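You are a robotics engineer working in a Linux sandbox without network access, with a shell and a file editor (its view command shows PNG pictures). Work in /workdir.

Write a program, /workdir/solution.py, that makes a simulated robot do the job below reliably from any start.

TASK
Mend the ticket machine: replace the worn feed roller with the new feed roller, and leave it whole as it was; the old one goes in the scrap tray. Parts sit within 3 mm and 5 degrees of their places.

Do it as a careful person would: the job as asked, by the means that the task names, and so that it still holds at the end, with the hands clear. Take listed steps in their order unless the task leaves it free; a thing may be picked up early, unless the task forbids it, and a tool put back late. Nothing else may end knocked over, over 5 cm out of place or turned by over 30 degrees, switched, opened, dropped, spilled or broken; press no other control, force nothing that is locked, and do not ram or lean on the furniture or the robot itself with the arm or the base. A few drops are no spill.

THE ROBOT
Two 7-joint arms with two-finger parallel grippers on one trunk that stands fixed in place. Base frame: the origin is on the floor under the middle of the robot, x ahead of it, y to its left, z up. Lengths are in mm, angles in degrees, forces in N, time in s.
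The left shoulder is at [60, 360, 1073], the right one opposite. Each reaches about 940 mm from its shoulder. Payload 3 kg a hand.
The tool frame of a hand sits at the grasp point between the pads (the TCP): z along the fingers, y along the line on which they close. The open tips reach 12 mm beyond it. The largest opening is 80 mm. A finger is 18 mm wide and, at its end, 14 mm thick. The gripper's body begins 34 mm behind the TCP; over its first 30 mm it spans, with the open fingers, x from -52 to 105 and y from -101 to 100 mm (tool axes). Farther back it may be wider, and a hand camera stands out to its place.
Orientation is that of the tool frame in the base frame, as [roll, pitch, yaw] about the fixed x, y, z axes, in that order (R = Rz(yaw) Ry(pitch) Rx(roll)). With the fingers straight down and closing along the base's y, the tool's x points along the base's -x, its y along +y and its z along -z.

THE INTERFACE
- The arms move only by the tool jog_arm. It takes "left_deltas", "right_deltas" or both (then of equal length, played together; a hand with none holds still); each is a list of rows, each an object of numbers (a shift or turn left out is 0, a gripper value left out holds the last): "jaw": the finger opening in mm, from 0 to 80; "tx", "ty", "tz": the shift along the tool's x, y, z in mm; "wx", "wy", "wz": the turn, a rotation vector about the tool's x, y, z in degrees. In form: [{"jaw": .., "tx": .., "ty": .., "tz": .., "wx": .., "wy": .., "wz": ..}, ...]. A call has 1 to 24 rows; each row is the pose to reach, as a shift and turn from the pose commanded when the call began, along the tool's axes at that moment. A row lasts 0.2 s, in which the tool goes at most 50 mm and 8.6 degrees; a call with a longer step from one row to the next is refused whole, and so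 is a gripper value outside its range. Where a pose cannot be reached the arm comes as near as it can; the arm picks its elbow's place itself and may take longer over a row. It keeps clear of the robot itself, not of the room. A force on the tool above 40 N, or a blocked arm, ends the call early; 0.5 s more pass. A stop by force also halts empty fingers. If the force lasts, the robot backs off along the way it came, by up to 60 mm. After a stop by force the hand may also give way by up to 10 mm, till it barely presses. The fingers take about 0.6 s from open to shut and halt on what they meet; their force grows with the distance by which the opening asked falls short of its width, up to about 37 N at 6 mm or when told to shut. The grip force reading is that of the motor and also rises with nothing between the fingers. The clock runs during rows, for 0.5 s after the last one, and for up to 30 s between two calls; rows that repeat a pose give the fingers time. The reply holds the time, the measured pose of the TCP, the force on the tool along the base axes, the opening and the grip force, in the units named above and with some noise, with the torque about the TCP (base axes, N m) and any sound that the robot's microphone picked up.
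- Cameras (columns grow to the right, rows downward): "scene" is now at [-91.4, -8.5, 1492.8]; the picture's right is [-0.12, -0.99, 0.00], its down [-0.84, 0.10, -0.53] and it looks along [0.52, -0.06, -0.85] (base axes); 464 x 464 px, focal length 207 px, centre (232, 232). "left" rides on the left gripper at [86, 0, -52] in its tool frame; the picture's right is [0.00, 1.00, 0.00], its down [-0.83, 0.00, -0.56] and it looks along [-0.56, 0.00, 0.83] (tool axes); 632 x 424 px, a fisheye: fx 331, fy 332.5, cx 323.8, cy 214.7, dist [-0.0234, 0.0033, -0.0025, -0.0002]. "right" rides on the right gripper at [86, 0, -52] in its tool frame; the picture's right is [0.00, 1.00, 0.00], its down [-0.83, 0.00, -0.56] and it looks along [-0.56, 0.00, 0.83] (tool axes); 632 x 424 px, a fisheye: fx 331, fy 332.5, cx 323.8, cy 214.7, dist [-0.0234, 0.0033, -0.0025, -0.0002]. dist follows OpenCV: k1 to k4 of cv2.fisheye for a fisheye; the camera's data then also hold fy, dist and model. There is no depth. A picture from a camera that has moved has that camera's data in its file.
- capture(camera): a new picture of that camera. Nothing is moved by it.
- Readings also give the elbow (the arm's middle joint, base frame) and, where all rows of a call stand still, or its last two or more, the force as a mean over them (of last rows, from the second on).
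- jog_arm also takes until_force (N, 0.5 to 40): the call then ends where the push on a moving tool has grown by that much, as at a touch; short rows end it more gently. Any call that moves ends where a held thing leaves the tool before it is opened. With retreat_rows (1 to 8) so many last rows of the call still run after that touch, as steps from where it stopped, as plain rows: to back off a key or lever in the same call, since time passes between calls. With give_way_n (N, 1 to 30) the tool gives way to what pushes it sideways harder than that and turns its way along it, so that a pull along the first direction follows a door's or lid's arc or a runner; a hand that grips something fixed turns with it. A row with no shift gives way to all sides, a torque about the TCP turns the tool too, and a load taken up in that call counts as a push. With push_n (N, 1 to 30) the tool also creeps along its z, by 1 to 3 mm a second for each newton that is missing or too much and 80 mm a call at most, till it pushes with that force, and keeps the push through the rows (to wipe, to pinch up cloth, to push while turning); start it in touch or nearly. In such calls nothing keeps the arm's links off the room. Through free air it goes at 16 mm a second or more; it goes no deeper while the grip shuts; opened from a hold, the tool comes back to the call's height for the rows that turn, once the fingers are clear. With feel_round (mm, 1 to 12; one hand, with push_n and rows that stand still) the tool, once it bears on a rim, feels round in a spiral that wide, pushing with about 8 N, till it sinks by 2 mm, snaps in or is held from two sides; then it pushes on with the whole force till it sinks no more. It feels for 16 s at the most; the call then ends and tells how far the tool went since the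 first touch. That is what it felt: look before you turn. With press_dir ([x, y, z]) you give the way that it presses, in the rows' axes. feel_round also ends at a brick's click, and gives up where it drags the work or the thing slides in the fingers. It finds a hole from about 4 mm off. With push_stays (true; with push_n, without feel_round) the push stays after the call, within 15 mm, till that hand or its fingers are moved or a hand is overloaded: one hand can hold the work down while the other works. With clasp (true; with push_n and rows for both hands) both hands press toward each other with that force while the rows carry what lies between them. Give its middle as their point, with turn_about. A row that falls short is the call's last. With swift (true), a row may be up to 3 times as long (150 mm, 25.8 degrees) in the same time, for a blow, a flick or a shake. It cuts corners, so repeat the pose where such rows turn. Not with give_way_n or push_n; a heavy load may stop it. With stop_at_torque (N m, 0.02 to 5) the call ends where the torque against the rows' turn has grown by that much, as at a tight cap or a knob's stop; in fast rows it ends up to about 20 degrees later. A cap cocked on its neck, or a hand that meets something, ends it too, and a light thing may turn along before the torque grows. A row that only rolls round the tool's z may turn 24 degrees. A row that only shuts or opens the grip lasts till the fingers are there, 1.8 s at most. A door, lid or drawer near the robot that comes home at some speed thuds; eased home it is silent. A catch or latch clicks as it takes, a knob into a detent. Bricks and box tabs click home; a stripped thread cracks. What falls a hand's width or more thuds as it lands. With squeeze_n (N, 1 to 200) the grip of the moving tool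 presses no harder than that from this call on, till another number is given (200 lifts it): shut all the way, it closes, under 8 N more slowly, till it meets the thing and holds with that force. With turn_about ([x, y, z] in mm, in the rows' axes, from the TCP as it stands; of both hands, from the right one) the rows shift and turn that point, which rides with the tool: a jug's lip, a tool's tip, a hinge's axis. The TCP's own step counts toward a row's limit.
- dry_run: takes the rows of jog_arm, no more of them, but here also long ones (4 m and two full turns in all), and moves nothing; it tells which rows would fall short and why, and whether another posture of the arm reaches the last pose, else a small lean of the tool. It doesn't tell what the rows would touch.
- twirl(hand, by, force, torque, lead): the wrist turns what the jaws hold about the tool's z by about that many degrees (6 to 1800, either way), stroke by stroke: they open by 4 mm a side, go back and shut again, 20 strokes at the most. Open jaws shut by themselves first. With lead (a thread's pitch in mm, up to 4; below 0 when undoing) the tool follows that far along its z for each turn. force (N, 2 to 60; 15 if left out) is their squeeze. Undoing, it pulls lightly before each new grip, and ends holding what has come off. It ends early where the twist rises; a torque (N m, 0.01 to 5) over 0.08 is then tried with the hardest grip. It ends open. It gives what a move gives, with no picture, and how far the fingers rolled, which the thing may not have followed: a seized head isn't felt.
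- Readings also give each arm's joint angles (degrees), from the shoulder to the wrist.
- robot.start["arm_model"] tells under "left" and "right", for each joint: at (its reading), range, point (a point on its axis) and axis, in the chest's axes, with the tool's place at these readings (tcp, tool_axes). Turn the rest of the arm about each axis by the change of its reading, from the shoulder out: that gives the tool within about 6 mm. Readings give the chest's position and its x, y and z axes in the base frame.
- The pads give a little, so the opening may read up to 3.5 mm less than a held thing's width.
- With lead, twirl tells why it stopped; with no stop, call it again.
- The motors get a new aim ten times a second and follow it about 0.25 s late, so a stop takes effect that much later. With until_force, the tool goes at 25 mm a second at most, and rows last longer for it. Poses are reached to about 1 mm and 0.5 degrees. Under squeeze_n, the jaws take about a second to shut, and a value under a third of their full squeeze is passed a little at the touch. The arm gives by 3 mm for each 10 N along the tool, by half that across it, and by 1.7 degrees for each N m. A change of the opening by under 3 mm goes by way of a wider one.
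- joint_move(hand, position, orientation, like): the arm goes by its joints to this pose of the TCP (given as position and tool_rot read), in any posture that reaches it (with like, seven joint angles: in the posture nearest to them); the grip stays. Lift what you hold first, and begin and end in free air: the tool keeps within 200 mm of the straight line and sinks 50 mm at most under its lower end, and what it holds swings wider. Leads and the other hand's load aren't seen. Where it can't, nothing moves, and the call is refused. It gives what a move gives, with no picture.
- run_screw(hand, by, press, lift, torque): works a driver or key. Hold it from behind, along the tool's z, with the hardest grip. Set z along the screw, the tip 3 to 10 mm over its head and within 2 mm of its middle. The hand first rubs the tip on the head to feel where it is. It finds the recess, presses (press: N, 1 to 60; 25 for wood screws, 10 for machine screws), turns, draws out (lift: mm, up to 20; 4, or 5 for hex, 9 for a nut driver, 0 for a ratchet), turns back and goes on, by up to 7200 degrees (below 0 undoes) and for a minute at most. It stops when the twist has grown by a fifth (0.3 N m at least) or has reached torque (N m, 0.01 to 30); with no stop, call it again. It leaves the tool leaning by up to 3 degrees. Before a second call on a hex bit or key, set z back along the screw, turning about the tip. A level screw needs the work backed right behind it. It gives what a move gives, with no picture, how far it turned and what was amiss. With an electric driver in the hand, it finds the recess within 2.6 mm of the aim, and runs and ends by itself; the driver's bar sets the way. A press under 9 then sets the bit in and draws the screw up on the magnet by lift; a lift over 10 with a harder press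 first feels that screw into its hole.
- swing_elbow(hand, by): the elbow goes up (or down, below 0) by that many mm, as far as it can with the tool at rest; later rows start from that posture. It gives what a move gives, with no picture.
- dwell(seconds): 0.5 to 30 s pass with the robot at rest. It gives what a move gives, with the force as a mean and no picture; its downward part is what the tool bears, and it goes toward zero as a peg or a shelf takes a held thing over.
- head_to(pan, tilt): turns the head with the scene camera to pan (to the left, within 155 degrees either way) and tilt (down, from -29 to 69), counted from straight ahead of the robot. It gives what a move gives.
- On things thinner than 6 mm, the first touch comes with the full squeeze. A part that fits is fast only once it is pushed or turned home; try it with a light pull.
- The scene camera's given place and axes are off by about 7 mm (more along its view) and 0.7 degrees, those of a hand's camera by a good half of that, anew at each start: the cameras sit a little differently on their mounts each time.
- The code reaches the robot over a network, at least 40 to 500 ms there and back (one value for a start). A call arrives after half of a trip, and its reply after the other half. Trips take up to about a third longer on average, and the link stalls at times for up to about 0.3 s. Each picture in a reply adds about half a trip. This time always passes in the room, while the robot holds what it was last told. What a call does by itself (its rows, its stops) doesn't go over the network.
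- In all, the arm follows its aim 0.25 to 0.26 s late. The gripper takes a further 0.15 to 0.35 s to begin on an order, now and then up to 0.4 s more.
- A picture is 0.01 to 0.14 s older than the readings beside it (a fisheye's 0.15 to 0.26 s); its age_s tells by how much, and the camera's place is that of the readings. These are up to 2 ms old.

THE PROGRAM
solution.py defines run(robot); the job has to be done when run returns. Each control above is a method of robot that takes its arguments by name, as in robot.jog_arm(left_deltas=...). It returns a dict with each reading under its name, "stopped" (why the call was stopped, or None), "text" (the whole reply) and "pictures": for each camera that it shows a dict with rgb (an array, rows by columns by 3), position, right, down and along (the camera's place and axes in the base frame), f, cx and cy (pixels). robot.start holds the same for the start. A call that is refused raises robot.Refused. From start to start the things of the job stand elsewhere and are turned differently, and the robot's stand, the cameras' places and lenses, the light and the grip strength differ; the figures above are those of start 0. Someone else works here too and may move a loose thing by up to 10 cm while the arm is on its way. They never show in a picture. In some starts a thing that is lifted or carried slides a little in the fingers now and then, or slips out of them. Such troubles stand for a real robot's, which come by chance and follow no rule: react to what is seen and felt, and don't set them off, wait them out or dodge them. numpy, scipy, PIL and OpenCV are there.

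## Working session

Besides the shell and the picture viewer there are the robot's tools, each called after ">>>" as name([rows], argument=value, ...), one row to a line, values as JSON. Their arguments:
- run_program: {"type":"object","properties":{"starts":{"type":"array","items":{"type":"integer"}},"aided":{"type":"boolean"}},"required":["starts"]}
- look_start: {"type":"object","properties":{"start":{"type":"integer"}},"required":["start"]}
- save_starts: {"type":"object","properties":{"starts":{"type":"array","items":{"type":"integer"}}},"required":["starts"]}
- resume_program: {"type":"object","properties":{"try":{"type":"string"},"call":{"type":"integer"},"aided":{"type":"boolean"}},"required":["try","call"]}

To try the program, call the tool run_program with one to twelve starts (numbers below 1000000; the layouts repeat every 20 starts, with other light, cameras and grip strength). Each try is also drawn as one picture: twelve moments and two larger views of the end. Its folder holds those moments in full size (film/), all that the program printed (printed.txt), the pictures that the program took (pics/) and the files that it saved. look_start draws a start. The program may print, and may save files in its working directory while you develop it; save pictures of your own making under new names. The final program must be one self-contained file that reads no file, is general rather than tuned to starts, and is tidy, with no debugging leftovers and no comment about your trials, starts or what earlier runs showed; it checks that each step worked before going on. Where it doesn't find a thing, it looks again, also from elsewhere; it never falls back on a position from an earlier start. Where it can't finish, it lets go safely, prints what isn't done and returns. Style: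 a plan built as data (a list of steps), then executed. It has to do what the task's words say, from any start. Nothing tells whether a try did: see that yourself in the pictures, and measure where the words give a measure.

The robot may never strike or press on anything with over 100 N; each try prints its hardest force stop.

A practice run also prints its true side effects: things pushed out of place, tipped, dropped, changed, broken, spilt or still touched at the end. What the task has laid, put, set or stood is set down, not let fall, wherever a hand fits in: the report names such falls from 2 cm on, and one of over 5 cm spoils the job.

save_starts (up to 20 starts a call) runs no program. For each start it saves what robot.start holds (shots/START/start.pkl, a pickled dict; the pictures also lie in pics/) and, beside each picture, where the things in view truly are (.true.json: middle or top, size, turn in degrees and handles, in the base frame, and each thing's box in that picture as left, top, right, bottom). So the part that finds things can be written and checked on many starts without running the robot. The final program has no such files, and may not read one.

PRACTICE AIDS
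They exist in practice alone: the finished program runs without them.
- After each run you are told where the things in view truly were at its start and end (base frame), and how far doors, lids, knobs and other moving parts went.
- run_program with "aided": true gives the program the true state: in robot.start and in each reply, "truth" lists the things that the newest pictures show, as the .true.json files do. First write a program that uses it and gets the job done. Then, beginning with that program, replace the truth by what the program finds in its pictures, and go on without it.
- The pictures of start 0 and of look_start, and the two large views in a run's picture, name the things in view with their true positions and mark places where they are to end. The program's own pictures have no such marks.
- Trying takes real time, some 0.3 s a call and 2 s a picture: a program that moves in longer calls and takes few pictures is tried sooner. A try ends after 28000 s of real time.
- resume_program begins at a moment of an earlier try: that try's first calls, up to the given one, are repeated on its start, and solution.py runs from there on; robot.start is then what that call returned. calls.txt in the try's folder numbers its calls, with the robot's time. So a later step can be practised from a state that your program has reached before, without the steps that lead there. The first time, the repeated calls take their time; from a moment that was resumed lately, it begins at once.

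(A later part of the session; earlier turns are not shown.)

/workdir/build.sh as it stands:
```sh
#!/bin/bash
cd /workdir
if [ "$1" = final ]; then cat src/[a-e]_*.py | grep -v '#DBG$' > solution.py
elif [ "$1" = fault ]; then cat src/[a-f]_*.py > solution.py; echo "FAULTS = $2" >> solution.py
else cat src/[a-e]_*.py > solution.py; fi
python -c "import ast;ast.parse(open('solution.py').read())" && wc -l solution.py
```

```bash
cd /workdir && cat src/e_job.py
```

```text
# ---------------------------------------------------------------- the job

PARKED = shift(400, -520, 1150) @ DOWN                  # the idle right hand
SEARCH_PLACES = ((450, -150), (450, 150), (450, -400))  # where to look if the head's picture doesn't show the machine
USUAL_DESK = 780.0      # a first guess at the desk's height
CLUTTER_HEIGHT = 80.0   # what is allowed for unknown things on the desk
WORK_DEPTH = 130.0      # how far behind the machine's roller the hand goes to look or to lay things down
MOST_LEAN = 52.0        # of the hand when it grips or lets go
HOVER = 40.0            # how far short of a grip the hand stops to look
ATTEMPTS = 12           # at one step
ROUNDS = 3              # through the whole plan


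class Job:
    """What is known of the desk, and the ways to move, look and handle things on it."""

    def __init__(self, robot):
        self.robot, self.hand, self.idle_hand = robot, Hand(robot, 'left'), Hand(robot, 'right')
        self.machine, self.cradle = Machine('ticket machine', MACHINE), Thing('cradle', CRADLE)
        self.tray = Thing('scrap tray', TRAY, TRAY_PATTERN, TRAY_OUTLINE)
        self.clips = [Clip(side) for side in SEATS]
        self.worn = Roller('worn roller', WORN_ROLLER, roller_pattern('tan'))
        self.new = Roller('new roller', NEW_ROLLER, roller_pattern('dark'))
        self.things = [self.machine, self.cradle, self.tray, *self.clips, self.worn, self.new]
        self.desk, self.desk_views, self.work_limit = USUAL_DESK, [], np.inf
        self.margins, self.clutter = None, []
        self.opening, self.width, self.blocked = 80.0, 0.0, []

    def thing(self, name):
        return next(thing for thing in self.things if thing.name == name)

    def riders(self, holder):
        return [thing for thing in self.things if thing.holder is holder]

    def scene(self, *without):
        return [(thing.solids, thing.pose) for thing in self.things if thing.local is not None and thing not in without]
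  #DBG
    def tell(self, thing):  #DBG
        key = 'clip' if 'clip' in thing.name else thing.name.replace('roller', 'feed')  #DBG
        mid = apply(thing.pose, {'ticket machine': (35, 0, -7), 'scrap tray': (0, 0, 11)}.get(thing.name, (0, 5 * isinstance(thing, Roller), 0)))  #DBG
        t = sorted((t for t in self.hand.truth if key in t['name'] and 'centre' in t), key=lambda t: norm(t['centre'] - mid))  #DBG
        return f"{thing.name} {mid.round(1)} yaw {heading(thing.pose):.1f} lean {lean(thing.pose[:3, 1 if isinstance(thing, Roller) else 2]):.0f}" + (f" TRUE off {(mid - t[0]['centre']).round(1)} yaw {t[0]['yaw']} tilt {t[0]['tilt']}" if t else '')  #DBG

    # ------------------------------------------------------------ moving

    def obstacles(self, *without):
        desk = Box((-3000, -3000, 0), (3000, 3000, self.desk))
        return [*self.scene(*self.riders(self.hand), *without), ([desk, *self.clutter], np.eye(4))]

    def check_hold(self):
        """Notices when a held part has slipped out."""
        for part in self.riders(self.hand):
            if self.hand.gap < 0.4 * self.width:
                part.put(part.pose)
                raise Setback(f'the {part.name} is not in the fingers')

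    def move(self, *waypoints, **options):
        """A move that must reach its end."""
        self.hand.move(*waypoints, **options)
        self.check_hold()
        if not self.hand.is_at(waypoints[-1]):
            self.blocked.append(waypoints[-1])
            raise Setback('the hand did not get where it should')

    def rise(self):
        high = shift(z=max(self.desk + 230 - self.hand.aim[2, 3], 0)) @ self.hand.aim
        self.hand.move(between(self.hand.aim, high, 0.4), within_reach(high), step=20)

    def ease_arm(self):
        """Straightens the arm, high over the desk, if it has got twisted."""
        if self.hand.is_twisted:
            self.rise()
            self.hand.untwist()
            self.check_hold()

    def travel(self, goal, jaw=None):
        """Takes the hand to the goal, rising over what is in the way."""
        load = [apply(part.local, skin(part.solids)) for part in self.riders(self.hand)]
        body = np.vstack([skin([*hand_solids(jaw or self.hand.gap), CAMERA_BODY]), *load])
        obstacles, margin = self.obstacles(), 9 if load else 15
        line = [self.hand.aim, *stages(self.hand.aim, goal, 20 if load else 35, 7)]
        rises = [next(rise for rise in itertools.count(0, 6)
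                      if clearances(apply(shift(z=rise) @ tool, body), obstacles).min() > margin) for tool in line]
        rises = maximum_filter(rises, 3)
        self.move(*(shift(z=rise) @ tool for rise, tool in zip(rises, line)), goal, jaw=jaw)

    def awkwardness(self, tool):
        """A cost for a tool pose that leans, is hard to reach, or is like one where the hand was blocked."""
        cost = 0.04 * lean(-tool[:3, 2]) + 0.004 * abs(hand_yaw(tool) + 80) + 0.3 * norm(within_reach(tool) - tool)
        for other in self.blocked:
            apart = (norm(tool[:3, 3] - other[:3, 3]) / 15, norm(tool[:3, 2] - other[:3, 2]) / 0.15,
                     norm(np.cross(tool[:3, 1], other[:3, 1])) / 0.4)
            cost += 14 / (1 + norm(apart) ** 2)
        return cost

    def roomiest(self, choices, *without, most_lean=MOST_LEAN):
        """The best of some Choices, and how near the hand then comes to anything."""
        def swept(choice, spacing):
            body = apply(choice.tool, bodies[choice.opening][::spacing])
            return body if choice.stroke is None else np.vstack([body + k * choice.stroke for k in (0, 0.5, 1)])

        choices = [c for c in choices if lean(-c.tool[:3, 2]) < most_lean and is_in_range(c.tool)]
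        if not choices:
            return None, -np.inf
        bodies = {opening: skin([*hand_solids(opening), CAMERA_BODY]) for opening in {c.opening for c in choices}}
        obstacles, best = self.obstacles(*without), (np.inf, None, -np.inf)
        costs = np.array([choice.cost + self.awkwardness(choice.tool) for choice in choices])
        at_least = costs + crowding(clearances(np.array([swept(choice, 13) for choice in choices]), obstacles))
        for k in np.argsort(at_least):
            if at_least[k] < best[0]:
                room = clearances(swept(choices[k], 1), obstacles)
                best = min(best, (costs[k] + crowding(room), choices[k], room.min()), key=lambda rated: rated[0])
        log('  roomiest', round(best[0], 1), round(best[2], 1), best[1] and (round(lean(-best[1][0][:3, 2])), round(hand_yaw(best[1][0])), best[1][1:]))  #DBG
        return best[1:]

    # ------------------------------------------------------------ looking

    def look_at(self, target, yaw, pitch, distance):
        target = (min(target[0], self.work_limit), *target[1:])
        self.travel(self.hand.viewpoint(target, yaw, pitch, distance), jaw=None if self.riders(self.hand) else 80)
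        return self.hand.look()

    def look_over(self, x, y):
        """Two views of the desk from high up."""
        self.ease_arm()
        return [self.look_at((x, y + aside, self.desk), 0, 90, 330) for aside in (-75, 75)]

    def look_round(self, target, yaw=0):
        """Three close views: from above, from the front and from the left."""
        distance = np.clip(245 - (target[2] - self.desk), 190, 235)
        return [self.look_at(target, yaw + side, pitch, distance) for side, pitch in ((0, 90), (0, 42), (-90, 58))]

    def fitted(self, thing, views, guess, spread, **options):
        """The pose of the thing, with all that rides on it, as fitted to the views, and the share that fits."""
        riders = self.riders(thing)
        solids = [*thing.outline, *(solid.moved(*part.local[:3, 3]) for part in riders for solid in part.outline)]
        return fit(views, solids, guess, spread, self.scene(thing, *riders), **options)

    def confirm(self, thing, views, spread=LYING, **options):
        """Whether the thing shows about where it is thought to be. If so, its pose is brought up to date."""
        frame, share = self.fitted(thing, views, thing.pose, spread, **options)
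        change = to_vector(inv(thing.pose) @ frame)  #DBG
        shows = share > (0.45 if norm(frame[:3, 3] - thing.place) < 7 else 0.8)
        if shows:
            thing.put(frame, thing.holder)
        log('  measure', round(share, 2), 'change', change, self.tell(thing), '' if shows else 'REJECTED')  #DBG
        return shows

    def spot(self, thing, views, near, radius, heights=None):
        """Searches the views for the thing. If it shows, its pose is set."""
        pattern = thing.pattern or machine_pattern([clip.side for clip in self.clips if clip.holder is thing])
        heights = [self.desk + height for height in thing.heights] if heights is None else heights
        others, is_close = self.scene(thing, *self.riders(thing)), radius < 50
        matches = search(views, pattern, near, radius, thing.yaws, heights, others, 2.0 if is_close else 3.0)
        guesses = [(guess @ stance, score) for score, guess in matches if score > 0.6 * matches[0][0]
                   for stance in thing.stances]
        if is_close:
            guesses.append((thing.pose, max((score for score, _ in matches), default=0)))
        fits = [(*self.fitted(thing, views, guess, thing.spread, reaches=reaches), score)
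                for guess, score in guesses for reaches in ((12, 8, 4, 2, 2), (5, 3, 2, 2))]
        twins = [other.place for other in self.clips if other is not thing and isinstance(thing, Clip)]
        fits = [f for f in fits if all(norm(f[0][:3, 3] - place) > 12 for place in twins)]
        frame, share, score = max(fits, key=lambda f: f[1] + 0.5 * f[2], default=(None, 0, 0))
        if share < 0.45:
            log('  ! spot failed', thing.name, [(round(f[1], 2), round(float(f[2]), 2)) for f in fits])  #DBG
            return False
        if isinstance(thing, Clip):
            top, bottom = (hollowness(views, frame, side, others) for side in (1, -1))
            log('  ! hollow', top, bottom)  #DBG
            if (0.15 if top is None else top) > (0.15 if bottom is None else bottom):
                frame = frame @ turn('x', 180)
            if frame[:3, 0] @ thing.pose[:3, 0] < 0:
                frame = frame @ turn('z', 180)
        thing.put(frame)
        log('  ! spot', round(share, 2), round(float(score), 2), self.tell(thing), np.array([f[1] for f in fits]))  #DBG
        return True

    def find(self, thing, near):
        """Looks for the thing round a place, then farther out, and measures it from close by."""
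        for aside in ((0, 0), (60, 190), (0, -190), (-130, 40), (0, 380)):
            x, y = near[:2] + aside
            views = self.look_over(x, y)
            self.desk_views = [*self.desk_views[:2], *views]
            for other in (self.machine, self.tray):
                if other is not thing and other.local is not None and not self.confirm(other, views):
                    self.spot(other, views, other.place, 120)
            if self.spot(thing, views, (x, y), 170):
                heights = thing.place[2] + np.array([-8, 0, 8] if thing.spread is ANYHOW else [0])
                if self.spot(thing, self.look_round(thing.place), thing.place, 18, heights):
                    return
        raise Stuck(f'the {thing.name} cannot be found')

    def locate(self, thing, views, spread=LYING):
        """Brings the thing's pose up to date from the views, or else looks for it."""
        if not self.confirm(thing, views, spread):
            self.find(thing, thing.place)

    def approach(self, thing, goal, jaw=None):
        """Goes to a tool pose given in the thing's frame and makes sure that the thing is still there."""
        self.travel(thing.pose @ goal, jaw)
        view, before = self.hand.look(), thing.pose
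        self.check_grip(view)
        if not self.confirm(thing, [view]):
            self.find(thing, thing.place)
            if np.abs(to_vector(inv(before) @ thing.pose)).max() > 3:
                raise Setback(f'the {thing.name} has moved')
            self.travel(thing.pose @ goal, jaw)

    def check_grip(self, view):
        """Measures how a held part lies in the fingers, where it may have slid or swung."""
        def refitted(slide):
            return self.fitted(part, [view], tool @ slide @ part.local, GRIPPED, axes=tool[:3, :3])

        tool = self.hand.pose
        for part in self.riders(self.hand):
            frame, share = refitted(np.eye(4))
            for slides, enough, margin in ((SLIDES, 0.9, 0.1), (SWINGS, 0.7, 0.25)):
                if share < enough:
                    frame, share = max((frame, share), *map(refitted, slides),
                                       key=lambda f: f[1] + margin * (f[0] is frame))
            change = to_vector(part.local @ inv(part.pose) @ frame @ inv(part.local))  #DBG
            self.last_share = share  #DBG
            if share > 0.4:
                part.put(frame, self.hand)
            log('  measure', round(share, 2), 'change', change, 'held', self.tell(part))  #DBG

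    def survey(self):
        """Maps where the desk ends, and its clutter. Gives a grid on it, and the room on bare desk at each point."""
        cell, origin = 4.0, self.machine.place
        grid = plan_grid(origin + (0, 200, 0), 320, self.desk, cell)
        wood = np.max([flatten([view], ['wood'], grid)['wood'] for view in self.desk_views], 0) > 0.3
        zenith = origin + (0, 0, 1e5)
        covers = cast(zenith, unit(grid.reshape(-1, 3) - zenith), self.scene(*self.riders(self.hand)))[0]
        covered = np.isfinite(covers).reshape(wood.shape)
        clear = cv2.morphologyEx(np.uint8(wood | covered), cv2.MORPH_CLOSE, np.ones((11, 11))) > 0
        self.margins = Clutter(grid, clear, np.inf)
        self.clutter = [Clutter(grid, clear | (grid[..., 0] < origin[0] + 115), self.desk + CLUTTER_HEIGHT)]
        return grid, cell * distance_transform_edt(wood & ~covered)

    def free_place(self):
        """A patch of bare desk, well away from the edge, the machine and anything unknown."""
        grid, room = self.survey()
        distance = norm(grid - apply(self.machine.pose, (35, 0, -AXLE_HEIGHT)), axis=-1)
        cost = 0.5 * distance + 10 * np.maximum(70 - room, 0) + 4 * np.maximum(135 - self.clutter[0].room, 0)
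        cost += 3 * np.maximum(REACH[0] - norm(grid[..., :2] - SHOULDER, axis=-1), 0)
        cost += 3 * np.maximum(grid[..., 0] - self.work_limit, 0)
        cost += sum(np.maximum(100 - norm(grid[..., :2] - tool[:2, 3], axis=-1), 0) for tool in self.blocked)
        cost[(room < 35) | (distance < 190)] = np.inf
        best = np.unravel_index(np.argmin(cost), cost.shape)
        log('  free place', grid[best], room[best], self.clutter[0].room[best])  #DBG
        if np.isinf(cost[best]):
            raise Stuck('there is no free place on the desk')
        return grid[best]

    # ------------------------------------------------------------ handling

    def strokes(self, part):
< truncated lines 260-299 >
...om = self.roomiest(part.grips(), part)
        if room < 0 and part.holder is None:
            self.drag_free(part)
        if choice is None:
            raise Stuck(f'the {part.name} cannot be gripped')
        tool, self.opening, self.width = choice.tool, choice.opening, choice.width
        base = part.holder or part
        grip = inv(base.pose) @ tool
        self.approach(base, grip @ shift(z=-HOVER), self.opening)
        self.move(base.pose @ grip @ shift(z=-20), step=20, until_force=8)
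        self.move(base.pose @ grip, step=4, until_force=8)
        self.hand.set_jaw(0)
        if abs(self.hand.gap - self.width) > 4:
            self.hand.set_jaw(self.opening)
            self.blocked.append(tool)
            part.put(part.pose)
            raise Setback(f'the fingers did not shut on the {part.name}')
        part.put(part.pose, self.hand)
        self.move(shift(z=8) @ self.hand.aim, shift(z=24) @ self.hand.aim, step=4)
        self.check_grip(self.hand.look())

    def holding(self, goals, most_lean=MOST_LEAN):
        """The best of (pose, cost) goals for the held part, and the room that it leaves the opened hand."""
        part, = self.riders(self.hand)
        choices = [Choice(goal @ inv(part.local), cost, self.opening) for goal, cost in goals]
        choice, room = self.roomiest(choices, most_lean=most_lean)
        return None if choice is None else choice.tool @ part.local, room

    def release(self, part):
        self.hand.set_jaw(self.opening)
        part.put(part.pose)
        self.move(self.hand.aim @ shift(z=-HOVER), step=12)

    def lower(self, part, goal):
        """Lowers the held part onto what is under it, and lets go."""
        tool = goal @ inv(part.local)
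        if self.hand.move(shift(z=5) @ tool, step=5, until_force=3):
            self.hand.move(shift(z=-5) @ tool, step=0.7, until_force=2)
        self.check_hold()
        log('  down', round(part.place[2] - goal[2, 3], 1))  #DBG
        if part.place[2] - goal[2, 3] > 8:
            self.blocked.append(tool)
            raise Setback(f'the {part.name} met something on its way down')
        self.release(part)
        if part.slant(goal) > 8:
            self.find(part, part.place)
        else:
            self.locate(part, [self.hand.look()], SET_DOWN)

    def lay_on_desk(self, part):
        place, points, goals = self.free_place(), skin(part.solids), []
        for yaw, (way, cost) in itertools.product((0, 45, 90, -45, 180, 225, 270, 135), part.lying()):
            frame = turn('z', yaw) @ way
            bottom = apply(frame, points)[:, 2].min()
            is_reversed = yaw > 90 and isinstance(part, Roller)
            goals.append((pose(place - (0, 0, bottom)) @ frame, cost + 3 * is_reversed))
        goal, _ = self.holding(goals)
        if goal is None:
            raise Stuck(f'the {part.name} cannot be laid down')
        self.travel(shift(z=25) @ goal @ inv(part.local))
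        self.check_grip(self.hand.look())
        self.lower(part, goal)

    def lay_in_tray(self, part):
        middle = shift(0, -5, TRAY_FLOOR + ROLLER_RADIUS)
        goal, room = self.holding([(self.tray.pose @ turn('z', yaw) @ middle @ way, cost)
                                   for yaw in (0, 180) for way, cost in part.in_seat()])
        if room < -1.5:     # held the wrong way for this: it has to be gripped anew
            return self.lay_on_desk(part)
        way = inv(self.tray.pose) @ goal
        self.approach(self.tray, shift(z=35) @ way @ inv(part.local))
        self.lower(part, self.tray.pose @ way)

    def fit_in(self, part):
        """Lowers the held part into its seat by feel, lets go, and sees that it is home."""
        goal, room = self.holding([(self.machine.pose @ way, cost) for way, cost in part.in_seat()], most_lean=18)
        if room > 0.5:
            way = inv(self.machine.pose) @ goal
            self.approach(self.machine, shift(z=30) @ way @ inv(part.local))
            goal, room = self.holding([(self.machine.pose @ way, 0)], most_lean=20)
        if room <= 0.5:     # held the wrong way for this: it has to be gripped anew
            return self.lay_on_desk(part)
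        tool, is_clip = goal @ inv(part.local), isinstance(part, Clip)
        self.move(shift(z=10 if is_clip else 19) @ tool, step=5, until_force=6)
        self.hand.sound = ''
        self.hand.move(shift(z=-3) @ tool, step=2, until_force=3)
        self.check_hold()
        log('  after touch', apply(inv(self.machine.pose), part.place) - way[:3, 3])  #DBG
        if part.place[2] - goal[2, 3] > 2.5:
            self.hand.push_down(8, feel_round=3)
        else:
            self.hand.push_down(8)
        self.check_hold()
        log('  after feel', apply(inv(self.machine.pose), part.place) - way[:3, 3])  #DBG
        if is_clip:
            self.check_grip(self.hand.look())
            log('  after look', apply(inv(self.machine.pose), part.place) - way[:3, 3])  #DBG
        if np.abs(part.place - goal[:3, 3]).max() > 3.2:
            raise Setback(f'the {part.name} did not go home')
        self.release(part)
        self.check_seat(part, [self.hand.look()])
        if is_clip and self.in_machine(part):
            self.latch(part)

    def latch(self, clip):
        """Presses on a seated clip with the shut finger tips till its catch is heard to take and hold."""
        tool = pose(clip.place + (0, 0, CLIP_SIZE[2] + TIPS), (self.machine.pose @ turn('z', -90) @ DOWN)[:3, :3])
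        clip.put(clip.pose)
        for force in (5, 8, 11):
            if self.hand.heard_catch:
                break
            log('  ! press', self.hand.sound)  #DBG
            self.travel(shift(z=30) @ tool, jaw=0)
            self.move(shift(z=8) @ tool, step=6)
            self.hand.move(shift(z=-4) @ tool, step=1.5, until_force=3)
            if not self.hand.heard_catch:
                self.hand.push_down(force, give_way_n=2)
            self.move(shift(z=30) @ tool, step=6)
            log('  ! pressed', self.hand.sound)  #DBG
        if not self.hand.heard_catch:
            raise Setback(f'the {clip.name} did not latch')
        clip.put(clip.pose, self.machine)

    def check_seat(self, part, views):
        """Makes the part one with the machine if it shows in its seat; else measures where it is."""
        part.put(self.machine.pose @ part.seat, self.machine)
        self.confirm(self.machine, views)
        frame, share = self.fitted(part, views, part.pose, (1, 1, 5, 3, 3, 2), axes=self.machine.pose[:3, :3])
        offset = to_vector(inv(part.pose) @ frame)
        log('  seat', round(share, 2), offset, self.tell(part))  #DBG
        if share < 0.45 or np.abs(offset).max() > 2.5:
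            log('  ! not seated?', round(share, 2), offset)  #DBG
            part.put(part.pose)
            self.find(part, part.place)
            if self.near_seat(part):
                part.put(self.machine.pose @ part.seat, self.machine)

    # ------------------------------------------------------------ where parts are to end

    def near_seat(self, part):
        local = inv(self.machine.pose @ part.seat) @ part.pose
        slope = lean(local[:3, 2]) if isinstance(part, Clip) else lean(local[[0, 2, 1], 1])
        return norm(local[:3, 3]) < 2.5 and slope < 4

    def on_desk(self, part):
        room = clearances(apply(part.pose, skin(part.solids)), self.scene(part)).min()
        return part.holder is None and part.place[2] < self.desk + 18 and room > 15

    def in_tray(self, part):
        ends = apply(inv(self.tray.pose) @ part.pose, [(0, -55, 0), (0, 65, 0)])
        return part.holder is None and np.all(np.abs(ends) < (30, 79, TRAY_FLOOR + ROLLER_RADIUS + 5))

    def in_machine(self, part):
        return part.holder is self.machine

    # ------------------------------------------------------------ the steps

    def park(self):
        if not self.idle_hand.move(PARKED):
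            raise Setback('the right hand did not get out of the way')

    def find_machine(self):
        """Finds the machine, and with it the desk's height and how the hand's camera sits on its mount."""
        if self.machine.local is not None:
            return
        picture, pattern = self.robot.start['pictures']['scene'], machine_pattern(SEATS)
        view, heights = View(picture, np.eye(4), camera_pose(picture)), [USUAL_DESK + AXLE_HEIGHT]
        matches = search([view], pattern, (480, 0), 400, range(-30, 31, 10), heights, cell=4)
        for x, y in [*(guess[:2, 3] for _, guess in matches[:1]), *SEARCH_PLACES]:
            self.desk_views = self.look_over(x + 20, y + 185)
            matches = search(self.desk_views[:1], pattern, (x, y), 200, Machine.yaws, heights)
            if matches and matches[0][0] > 0.6 and self.calibrate(matches[0][1]):
                return
        raise Stuck('the ticket machine cannot be found')

    def calibrate(self, guess):
        """Measures the machine from close by. Tells whether it was there."""
        views = [self.desk_views[0], *self.look_round(guess[:3, 3], heading(guess))]
        solids = [*MACHINE, *WORN_ROLLER, *(solid.moved(*seat[:3, 3]) for seat in SEATS.values() for solid in CLIP)]
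        frame, share = fit(views, solids, guess, (8, 8, 8, 0, 0, 5), reaches=(14, 8, 4, 2, 2), calibrate=True)
        if share > 0.45:
            self.machine.put(frame)
            for part in (*self.clips, self.worn):
                part.put(frame @ part.seat, self.machine)
            self.hand.mount = self.desk_views[1].mount = views[0].mount
            self.desk, self.work_limit = frame[2, 3] - AXLE_HEIGHT, frame[0, 3] + WORK_DEPTH
            log('  measure', round(share, 2), 'change', to_vector(inv(guess) @ frame), self.tell(self.machine))  #DBG
        return share > 0.45

    def find_beside_machine(self, name, height):
        """Finds a thing that rests at that height over the desk. The new roller shows where its cradle is."""
        thing, beside = self.thing(name), self.machine.place + (30, 150, 0)
        if thing.local is None and not self.spot(thing, self.desk_views, beside, 200, [self.desk + height]):
            self.find(thing, beside)
        if thing is self.new and self.cradle.local is None and abs(thing.place[2] - self.desk - height) < 5:
            thing.put(shift(*thing.place[:2], self.desk + height) @ turn('z', heading(thing.pose)))
            self.confirm(thing, self.desk_views)
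            self.cradle.put(thing.pose)

    def take_off(self, name):
        """Lays a clip aside, unless the rollers are changed already."""
        if not self.in_machine(self.new):
            self.bring(name, 'desk')

    def bring(self, name, where):
        """Brings a part to the desk, the tray or the machine, and tries again till it is seen to be there."""
        part = self.thing(name)
        put, is_there = {'desk': (self.lay_on_desk, self.on_desk), 'tray': (self.lay_in_tray, self.in_tray),
                         'machine': (self.fit_in, self.in_machine)}[where]
        self.blocked, upset = [], False
        for _ in range(ATTEMPTS):
            try:
                if upset:
                    self.recover(part)
                    upset = False
                if is_there(part):
                    return
                if part.holder is not self.hand:
                    self.ease_arm()
                    self.pick(part)
                self.ease_arm()
                put(part)
            except Setback as setback:
                log('  ! setback', setback)  #DBG
                print(f'{setback}: trying again')
                upset = True
        if upset or not is_there(part):
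            raise Stuck(f'the {name} did not get to the {where}')

    def recover(self, part):
        """Gets the hand clear, and looks where the part is unless it is still held."""
        if part.holder is self.hand:
            self.hand.move(shift(z=20) @ self.hand.aim, step=5)
            self.check_hold()
        else:
            self.hand.move(self.hand.aim @ shift(z=-HOVER), step=12)
            self.rise()
            self.find(part.holder or part, part.place)

    def inspect(self):
        """Looks at the finished work from several sides, and leaves the hand high over the desk."""
        views = self.look_round(self.machine.place, heading(self.machine.pose))
        self.locate(self.machine, views)
        for part in (*self.clips, self.new):
            self.check_seat(part, views)
        views = [self.look_at(self.tray.place, 0, 90, 235), *self.look_over(*self.tray.place[:2])]
        self.locate(self.tray, views)
        self.locate(self.worn, views, SET_DOWN)
        for part in (*self.clips, self.new, self.worn):
            if not (self.in_tray(part) if part is self.worn else self.in_machine(part)):
                raise Setback(f'the {part.name} is not in its place')

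    def let_go(self):
        """Sets a held part down, on a free place or else where the hand is, and lifts the hand clear."""
        for part in self.riders(self.hand):
            with suppress(Setback, Stuck):
                self.lay_on_desk(part)
        with suppress(Setback):
            for part in self.riders(self.hand):
                self.hand.move(shift(z=self.desk - part.place[2]) @ self.hand.aim, step=1.5, until_force=3)
                self.release(part)
        with suppress(Setback):
            self.rise()


# A step that finds its work done already passes, so the plan can be gone through again.
PLAN = [
    ('move the right hand out of the way', Job.park),
    ('find the ticket machine', Job.find_machine),
    ('find the scrap tray', Job.find_beside_machine, 'scrap tray', 0),
    ('find the new roller', Job.find_beside_machine, 'new roller', CRADLE_HEIGHT),
    ('take the gear side clip off', Job.take_off, 'gear side clip'),
    ('take the far side clip off', Job.take_off, 'far side clip'),
    ('lay the worn roller in the scrap tray', Job.bring, 'worn roller', 'tray'),
    ('fit the new roller', Job.bring, 'new roller', 'machine'),
    ('put the far side clip back', Job.bring, 'far side clip', 'machine'),
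    ('put the gear side clip back', Job.bring, 'gear side clip', 'machine'),
    ('see that every part is in its place', Job.inspect),
]


def run(robot):
    job, left_to_do = Job(robot), []
    for _ in range(ROUNDS):
        left_to_do = list(PLAN)
        try:
            for title, action, *arguments in PLAN:
                log(title)  #DBG
                action(job, *arguments)
                left_to_do.pop(0)
            print('Done: the new roller is clipped in, and the worn one is in the scrap tray.')
            return
        except Setback as setback:
            log('  ! ROUND', setback)  #DBG
            print(f'Setback: {setback}.')
        except (Stuck, robot.Refused) as trouble:
            log('  ! STUCK', trouble)  #DBG
            print(f'Stopped: {trouble}.')
            break
    job.let_go()
    print(f'Not done: {"; ".join(title for title, *_ in left_to_do)}.')
```

```bash
cd /workdir && sed -i 's/(SWINGS, 0.7, 0.25)/(SWINGS, 0.55, 0.25)/' src/e_job.py && ./build.sh && cat t22.py && (time OMP_NUM_THREADS=1 timeout 560 python t22.py 2>&1 | tail -50)
```

```text
1347 solution.py
import sys,glob,time,pickle,json,random
from multiprocessing import Pool
import solution as S
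from solution import *
S.log=lambda *a:None
Job.tell=lambda s,t:''
class FakeHand: pass
def mk(view,part,local):
    j=Job.__new__(Job); j.hand=FakeHand(); j.hand.pose=view.carrier; j.things=[part]; part.holder,part.local=j.hand,local; return j
def load(f):
    d=pickle.load(open(f,'rb')); P=pose(d['left_position'],Rotation.from_euler('xyz',d['left_tool_rot'],degrees=True).as_matrix())
    return View(d['pictures']['left'],P,d['mount'],[(hand_solids(d['left_finger_gap']),P)]),d
def cases():
    out=[]
    for r in sorted(glob.glob('runs/01[48]_*')+glob.glob('runs/02[345]_*')):
        v=None
        for l in open(r+'/log.txt'):
            if l.startswith('   view'): v=int(l.split()[1])
            if ' held ' in l and l.startswith('  measure') and 'lean' in l:
                name=l.split(' held ')[1].split(' [')[0]; mid=np.array(l.split(name+' [')[1].split(']')[0].split(),float); yaw=float(l.split(' yaw ')[1].split()[0]); ln=float(l.split(' lean ')[1].split()[0])
                if ln<3 or (abs(ln-90)<3 and 'roller' in name): out.append((f'{r}/v{v:02d}.pkl',name,mid,yaw,float(l.split()[1])))
    return out
def part_of(name): return Clip('far side') if 'clip' in name else Roller(name,NEW_ROLLER if 'new' in name else WORN_ROLLER,None)
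def one(a):
    (f,name,mid,yaw,sh),pert=a; view,d=load(f); part=part_of(name)
    W=pose(mid)@turn('z',yaw)@shift(0,-5*('roller' in name)); true=inv(view.carrier)@W
    j=mk(view,part,true); part.local=inv(view.carrier)@j.fitted(part,[view],W,GRIPPED,axes=view.carrier[:3,:3])[0]; true=part.local
    part.local=inv(shift(pert[0],0,pert[1])@turn('y',pert[2]))@true; t=time.time(); j.check_grip(view)
    e=part.local[:3,3]-true[:3,3]; k=1 if 'roller' in name else 2
    return name.split()[-1] if 'clip' in name else name,pert,norm(e),np.degrees(np.arccos(min(abs(part.local[:3,k]@true[:3,k]),1))),time.time()-t,f,j.last_share
if __name__=='__main__':
    C=cases(); rng=random.Random(1); jobs=[]
    for kind in ('clip','new roller','worn roller'):
        c=[x for x in C if kind in x[1]]; print(kind,len(c))
        for pert in ((0,0,0),(0,8,0),(0,12,0),(0,16,0),(5,10,10),(-5,12,-12),(10,3,0),(-13,3,0),(0,6,25),(0,8,-35)):
            jobs+=[(x,pert) for x in rng.sample(c,12)]
    with Pool(2) as p: R=p.map(one,jobs,4)
    import collections; T=collections.defaultdict(list)
    for r in R: T[r[:2]].append(r[2:5])
    for kind in ('clip','new roller','worn roller'):
        print(kind,' '.join(f'{k[1]}:{int(sum((a[0]<1.5)&(a[1]<4) for a in v))}' for k,v in T.items() if k[0]==kind),'t',round(np.mean([r[4] for r in R if r[0]==kind]),2))
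    print([ (r[0],round(r[2],1),round(r[3]),r[5]) for r in R if r[1]==(0,0,0) and r[2]>1.5])
    for kind in ('clip','new roller','worn roller'):
        for ok in (1,0): print(kind,ok,np.percentile([r[6] for r in R if r[0]==kind and ((r[2]<1.5)&(r[3]<4))==ok] or [0],(0,10,50,90,100)))
        print([(r[1],round(float(r[2]),1),round(r[3]),round(float(r[6]),2)) for r in R if r[0]==kind and not((r[2]<1.5)&(r[3]<4))][:40])
clip 216
new roller 60
worn roller 49
clip (0, 0, 0):12 (0, 8, 0):12 (0, 12, 0):11 (0, 16, 0):10 (5, 10, 10):3 (-5, 12, -12):2 (10, 3, 0):11 (-13, 3, 0):9 (0, 6, 25):1 (0, 8, -35):0 t 0.28
new roller (0, 0, 0):12 (0, 8, 0):12 (0, 12, 0):12 (0, 16, 0):12 (5, 10, 10):12 (-5, 12, -12):11 (10, 3, 0):12 (-13, 3, 0):12 (0, 6, 25):8 (0, 8, -35):9 t 1.37
worn roller (0, 0, 0):12 (0, 8, 0):12 (0, 12, 0):12 (0, 16, 0):12 (5, 10, 10):12 (-5, 12, -12):7 (10, 3, 0):12 (-13, 3, 0):12 (0, 6, 25):12 (0, 8, -35):1 t 1.31
[]
clip 1 [0.59 0.77 0.98 1.   1.  ]
clip 0 [0.58 0.75 0.96 1.   1.  ]
[((0, 12, 0), 1.6, 6, 0.76), ((0, 16, 0), 1.1, 5, 0.98), ((0, 16, 0), 0.7, 5, 0.98), ((5, 10, 10), 1.4, 7, 0.58), ((5, 10, 10), 0.8, 7, 1.0), ((5, 10, 10), 0.2, 5, 1.0), ((5, 10, 10), 0.4, 5, 1.0), ((5, 10, 10), 0.6, 9, 0.95), ((5, 10, 10), 0.8, 8, 0.86), ((5, 10, 10), 0.4, 10, 1.0), ((5, 10, 10), 0.5, 10, 1.0), ((5, 10, 10), 0.2, 6, 0.93), ((-5, 12, -12), 0.6, 6, 0.78), ((-5, 12, -12), 0.5, 6, 0.76), ((-5, 12, -12), 0.7, 9, 0.98), ((-5, 12, -12), 1.9, 9, 1.0), ((-5, 12, -12), 0.8, 6, 0.92), ((-5, 12, -12), 4.7, 13, 0.59), ((-5, 12, -12), 0.7, 5, 1.0), ((-5, 12, -12), 1.1, 7, 0.87), ((-5, 12, -12), 0.8, 7, 0.98), ((-5, 12, -12), 3.9, 14, 1.0), ((10, 3, 0), 1.4, 4, 0.82), ((-13, 3, 0), 0.3, 4, 0.98), ((-13, 3, 0), 0.6, 5, 1.0), ((-13, 3, 0), 0.4, 5, 1.0), ((0, 6, 25), 0.7, 16, 0.71), ((0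, 6, 25), 1.4, 19, 0.93), ((0, 6, 25), 0.5, 11, 0.96), ((0, 6, 25), 0.3, 14, 0.94), ((0, 6, 25), 0.6, 11, 0.98), ((0, 6, 25), 0.4, 13, 0.94), ((0, 6, 25), 0.5, 11, 1.0), ((0, 6, 25), 0.5, 14, 0.98), ((0, 6, 25), 0.4, 15, 0.96), ((0, 6, 25), 0.7, 11, 0.98), ((0, 6, 25), 12.8, 29, 1.0), ((0, 8, -35), 11.0, 24, 0.78), ((0, 8, -35), 1.1, 7, 0.98), ((0, 8, -35), 1.9, 10, 0.96)]
new roller 1 [0.63 0.76 0.84 0.9  0.95]
new roller 0 [0.5  0.55 0.69 0.8  0.89]
[((-5, 12, -12), 11.2, 7, 0.76), ((0, 6, 25), 2.4, 4, 0.58), ((0, 6, 25), 4.1, 6, 0.5), ((0, 6, 25), 1.9, 3, 0.66), ((0, 6, 25), 4.4, 5, 0.75), ((0, 8, -35), 9.6, 35, 0.65), ((0, 8, -35), 36.4, 34, 0.89), ((0, 8, -35), 13.7, 37, 0.72)]
worn roller 1 [0.75 0.86 0.9  0.93 0.95]
worn roller 0 [0.58 0.61 0.74 0.82 0.85]
[((-5, 12, -12), 3.0, 4, 0.7), ((-5, 12, -12), 7.3, 19, 0.59), ((-5, 12, -12), 2.5, 4, 0.65), ((-5, 12, -12), 2.8, 1, 0.58), ((-5, 12, -12), 1.8, 2, 0.63), ((0, 8, -35), 11.7, 31, 0.8), ((0, 8, -35), 6.2, 32, 0.68), ((0, 8, -35), 19.8, 36, 0.82), ((0, 8, -35), 2.5, 36, 0.77), ((0, 8, -35), 8.6, 38, 0.71), ((0, 8, -35), 10.7, 33, 0.83), ((0, 8, -35), 9.7, 34, 0.8), ((0, 8, -35), 2.9, 36, 0.76), ((0, 8, -35), 10.0, 33, 0.81), ((0, 8, -35), 13.3, 32, 0.66), ((0, 8, -35), 13.4, 36, 0.85)]
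real	3m20.:00s
user	6m30.634s
sys	0m3.023s
```

```bash
cd /workdir && sed -n 255,305p src/e_job.py; cat src/d_things.py
```

```text
        return grid[best]

    # ------------------------------------------------------------ handling

    def strokes(self, part):
        """The shortest level shifts of a part, each way, that keep it on the desk and leave room to grip it."""
        start, points, strokes = part.pose, apply(part.pose, skin(part.solids)) + (0, 0, 2), []
        least_margin = min(self.margins.distance(part.place[None])[0] - 5, 25)
        for way in part.drag_ways():
            for length in (15, 25, 35, 50):
                swept = np.vstack([points + step * way for step in range(5, length + 1, 5)])
                part.put(pose(length * way) @ start)
                if (clearances(swept, self.obstacles(part)).min() < -1.5
                        or self.margins.distance(part.place[None])[0] < least_margin):
                    break
                if self.roomiest(part.grips(), part)[1] > 0.9:
                    strokes.append((length + 4) * way)
                    break
        part.put(start)
        return strokes

    def drag_free(self, part):
        """Drags a part out of a tight spot, with the shut finger tips on its top, if there is a way to."""
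        points, drags = apply(part.pose, skin(part.solids)) - part.place, []
        for stroke, share, aside, tilt, yaw in itertools.product(
                self.strokes(part), (0, 0.4, -0.4), (0, 5, -5), (0, 15, -15), range(0, 360, 45)):
            along, top = share * (points @ unit(stroke)).max(), points[:, 2].max() + 0.2 * abs(tilt)
            tips = upright(part.place, unit(stroke)) @ shift(aside, along, top) @ turn('y', tilt) @ turn('z', yaw)
            cost = 0.1 * norm(stroke) + 5 * abs(share) + 0.5 * abs(aside)
            drags.append(Choice(tips @ DOWN @ shift(z=-TIPS), cost, 0, stroke=stroke))
        drag, room = self.roomiest(drags, part)
        if room > 1:
            log('  ! drag', drag.stroke, drag.tool[:3, 3], room)  #DBG
            self.approach(part, inv(part.pose) @ shift(z=HOVER) @ drag.tool, drag.opening)
            self.move(shift(z=7) @ drag.tool, step=3, until_force=4)
            self.hand.move(shift(z=-6) @ drag.tool, step=1.5, until_force=2)
            self.hand.push_down(4, drag.stroke)
            self.hand.move(shift(z=10) @ self.hand.aim, step=5)
            part.put(pose(drag.stroke) @ part.pose)
            raise Setback(f'the {part.name} had to be dragged free')

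    def pick(self, part):
        """Grips a part wherever it lies or sits, lifts it, and sees how it hangs in the fingers."""
        self.survey()
        choice, room = self.roomiest(part.grips(), part)
        if room < 0 and part.holder is None:
            self.drag_free(part)
        if choice is None:
            raise Stuck(f'the {part.name} cannot be gripped')
        tool, self.opening, self.width = choice.tool, choice.opening, choice.width
        base = part.holder or part


# ---------------------------------------------------------------- what is known of the things

LYING = (5, 5, 0, 0, 0, 3)          # spreads of a guess: of a thing on a known level,
SET_DOWN = (4, 4, 1, 2, 2, 4)       # of one that the hand has let go,
ANYHOW = (5, 5, 5, 6, 6, 6)         # of one that may lie in any way,
GRIPPED = (4, 0.5, 3, 1, 6, 1)      # and, in the tool's axes, of one between the fingers

# Ways in which a part may have moved in the fingers
SLIDES = [*(shift(z=z) for z in (4, -4, 8, 12, 16)), *(shift(x=x) for x in (5, -5, 10, -10, 15, -15))]
SWINGS = [shift(z=z) @ turn('y', side * angle) for z in (0, 7) for angle in range(14, 85, 14) for side in (1, -1)]


class Thing:
    """Something with a shape and a pose. It may ride on a holder: the machine or the hand."""
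    yaws, heights, stances, spread = range(-90, 90, 6), (0,), (np.eye(4),), LYING

    def __init__(self, name, solids, pattern=None, outline=None):
        self.name, self.solids, self.pattern, self.outline = name, solids, pattern, outline or solids
        self.holder, self.local = None, None

    @property
    def pose(self):
        return self.local if self.holder is None else self.holder.pose @ self.local

    @property
    def place(self):
        return self.pose[:3, 3]

    def put(self, frame, holder=None):
        self.holder, self.local = holder, frame if holder is None else inv(holder.pose) @ frame


class Machine(Thing):
    yaws, heights = range(-45, 46, 5), (AXLE_HEIGHT,)


# A way to grip a part of some width, to let it go, or to drag it by some stroke
Choice = namedtuple('Choice', 'tool cost opening width stroke', defaults=(None, None))


# A part offers its grips as Choices, and its ways of lying or sitting as (pose, cost).
# Its slant in a pose is the angle by which it would drop to rest on the desk.

class Clip(Thing):
    yaws, heights, spread = range(0, 180, 15), range(10, 80, 10), ANYHOW
    stances = (np.eye(4), turn('x', 90), *(turn('z', yaw) @ turn('y', 90) for yaw in (0, 45, 90, 135)))

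    def __init__(self, side):
        super().__init__(f'{side} clip', CLIP, CLIP_PATTERN)
        self.side, self.seat = side, SEATS[side]

    @staticmethod
    def slant(frame):
        return np.degrees(np.arccos(min(np.abs(frame[2, :3]).max(), 1)))

    def grips(self):
        """Across its length if possible. A tipped clip is gripped askew, so that the hand can then stand it up."""
        top, grips = self.pose[:3, 2], []
        for k, sign, tilt, back in itertools.product(range(3), (1, -1), range(-50, 51, 5), (5.5, 8, 11)):
            if abs(self.pose[2, k]) < 0.5:
                tool = upright(self.place, sign * self.pose[:3, k]) @ turn('y', tilt) @ DOWN @ shift(z=-back)
                askew = lean(-tool[:3, :3].T @ top) - 90 * (lean(top) > 135)
                righting = 68 if tool[:3, 0] @ top > 0 else 46      # less where the camera has to go down
                cost = 8 * k + (sign < 0) + 1.2 * back + 0.25 * askew + min(1.5 * max(askew - righting, 0), 30)
                width = 2 * CLIP_SIZE[k]
                grips += [Choice(tool, cost + extra, width + play, width) for play, extra in ((16, 0), (8, 4), (5, 8))]
        return grips

    def drag_ways(self):
        side = self.pose[:3, np.argmin(np.abs(self.pose[2, :3]))]
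        return [apply(turn('z', yaw), unit(side * (1, 1, 0))) for yaw in range(0, 360, 45)]

    def in_seat(self):
        return [(self.seat, 0), (self.seat @ turn('z', 180), 1)]

    def lying(self):
        """Turned about the line on which the fingers close: as near to upright as it will safely come to rest."""
        ways = [pose(axes=(DOWN @ turn('y', tilt) @ self.local)[:3, :3]) for tilt in np.arange(-50, 51, 2.5)]
        return [(way, 0.4 * self.slant(way) + 60 * round(lean(way[:3, 2]) / 90))
                for way in ways if self.slant(way) < 26]


class Roller(Thing):
    yaws, heights, spread = range(0, 360, 6), (8, 19, 30, 40, 50, 60), ANYHOW
    stances = tuple(turn('z', yaw) @ turn('x', slope) for yaw in (0, 180) for slope in (0, -12, 12))
    seat = np.eye(4)

    @staticmethod
    def slant(frame):
        return abs(90 - lean(frame[:3, 1]))

    def grips(self):
        """Round the rubber, if possible with the camera over the gear. In a tight spot an end will do."""
        frame, grips = upright(self.place, self.pose[:3, 1]), []
        holds = [(along, 0.04 * abs(along), 2 * ROLLER_RADIUS) for along in (0, 8, 16, 24, 33, -12, -24, -33)]
        holds += [(62, 9, 15), (-54, 9, 6)]
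        slants = [(0, 5, 0), (0, 8, 4), *((pitch, 8, 9) for pitch in (-35, -20, 20, 35))]
        for (along, cost, width), (pitch, back, extra), roll, yaw in itertools.product(
                holds, slants, (0, -3, 3, -6, 6, -9, 9, -12, 12, -16, 16, -21, 21), (-90, 90)):
            tool = frame @ shift(y=along) @ turn('y', roll) @ turn('x', pitch) @ turn('z', yaw) @ DOWN @ shift(z=-back)
            cost += extra + 6 * (yaw > 0)
            grips += [Choice(tool, cost, width + 8, width), Choice(tool, cost + 5, width + 5, width)]
        return grips

    def drag_ways(self):
        return [sign * unit(self.pose[:3, 1] * (1, 1, 0)) for sign in (1, -1)]

    def in_seat(self):
        return [(turn('y', roll), 0) for roll in range(0, 360, 3)]

    def lying(self):
        """Level, or else with one end down if it hangs in the fingers."""
        return [(turn('x', slope) @ way, abs(slope)) for slope in (0, -25, 25, -50, 50) for way, _ in self.in_seat()]
```

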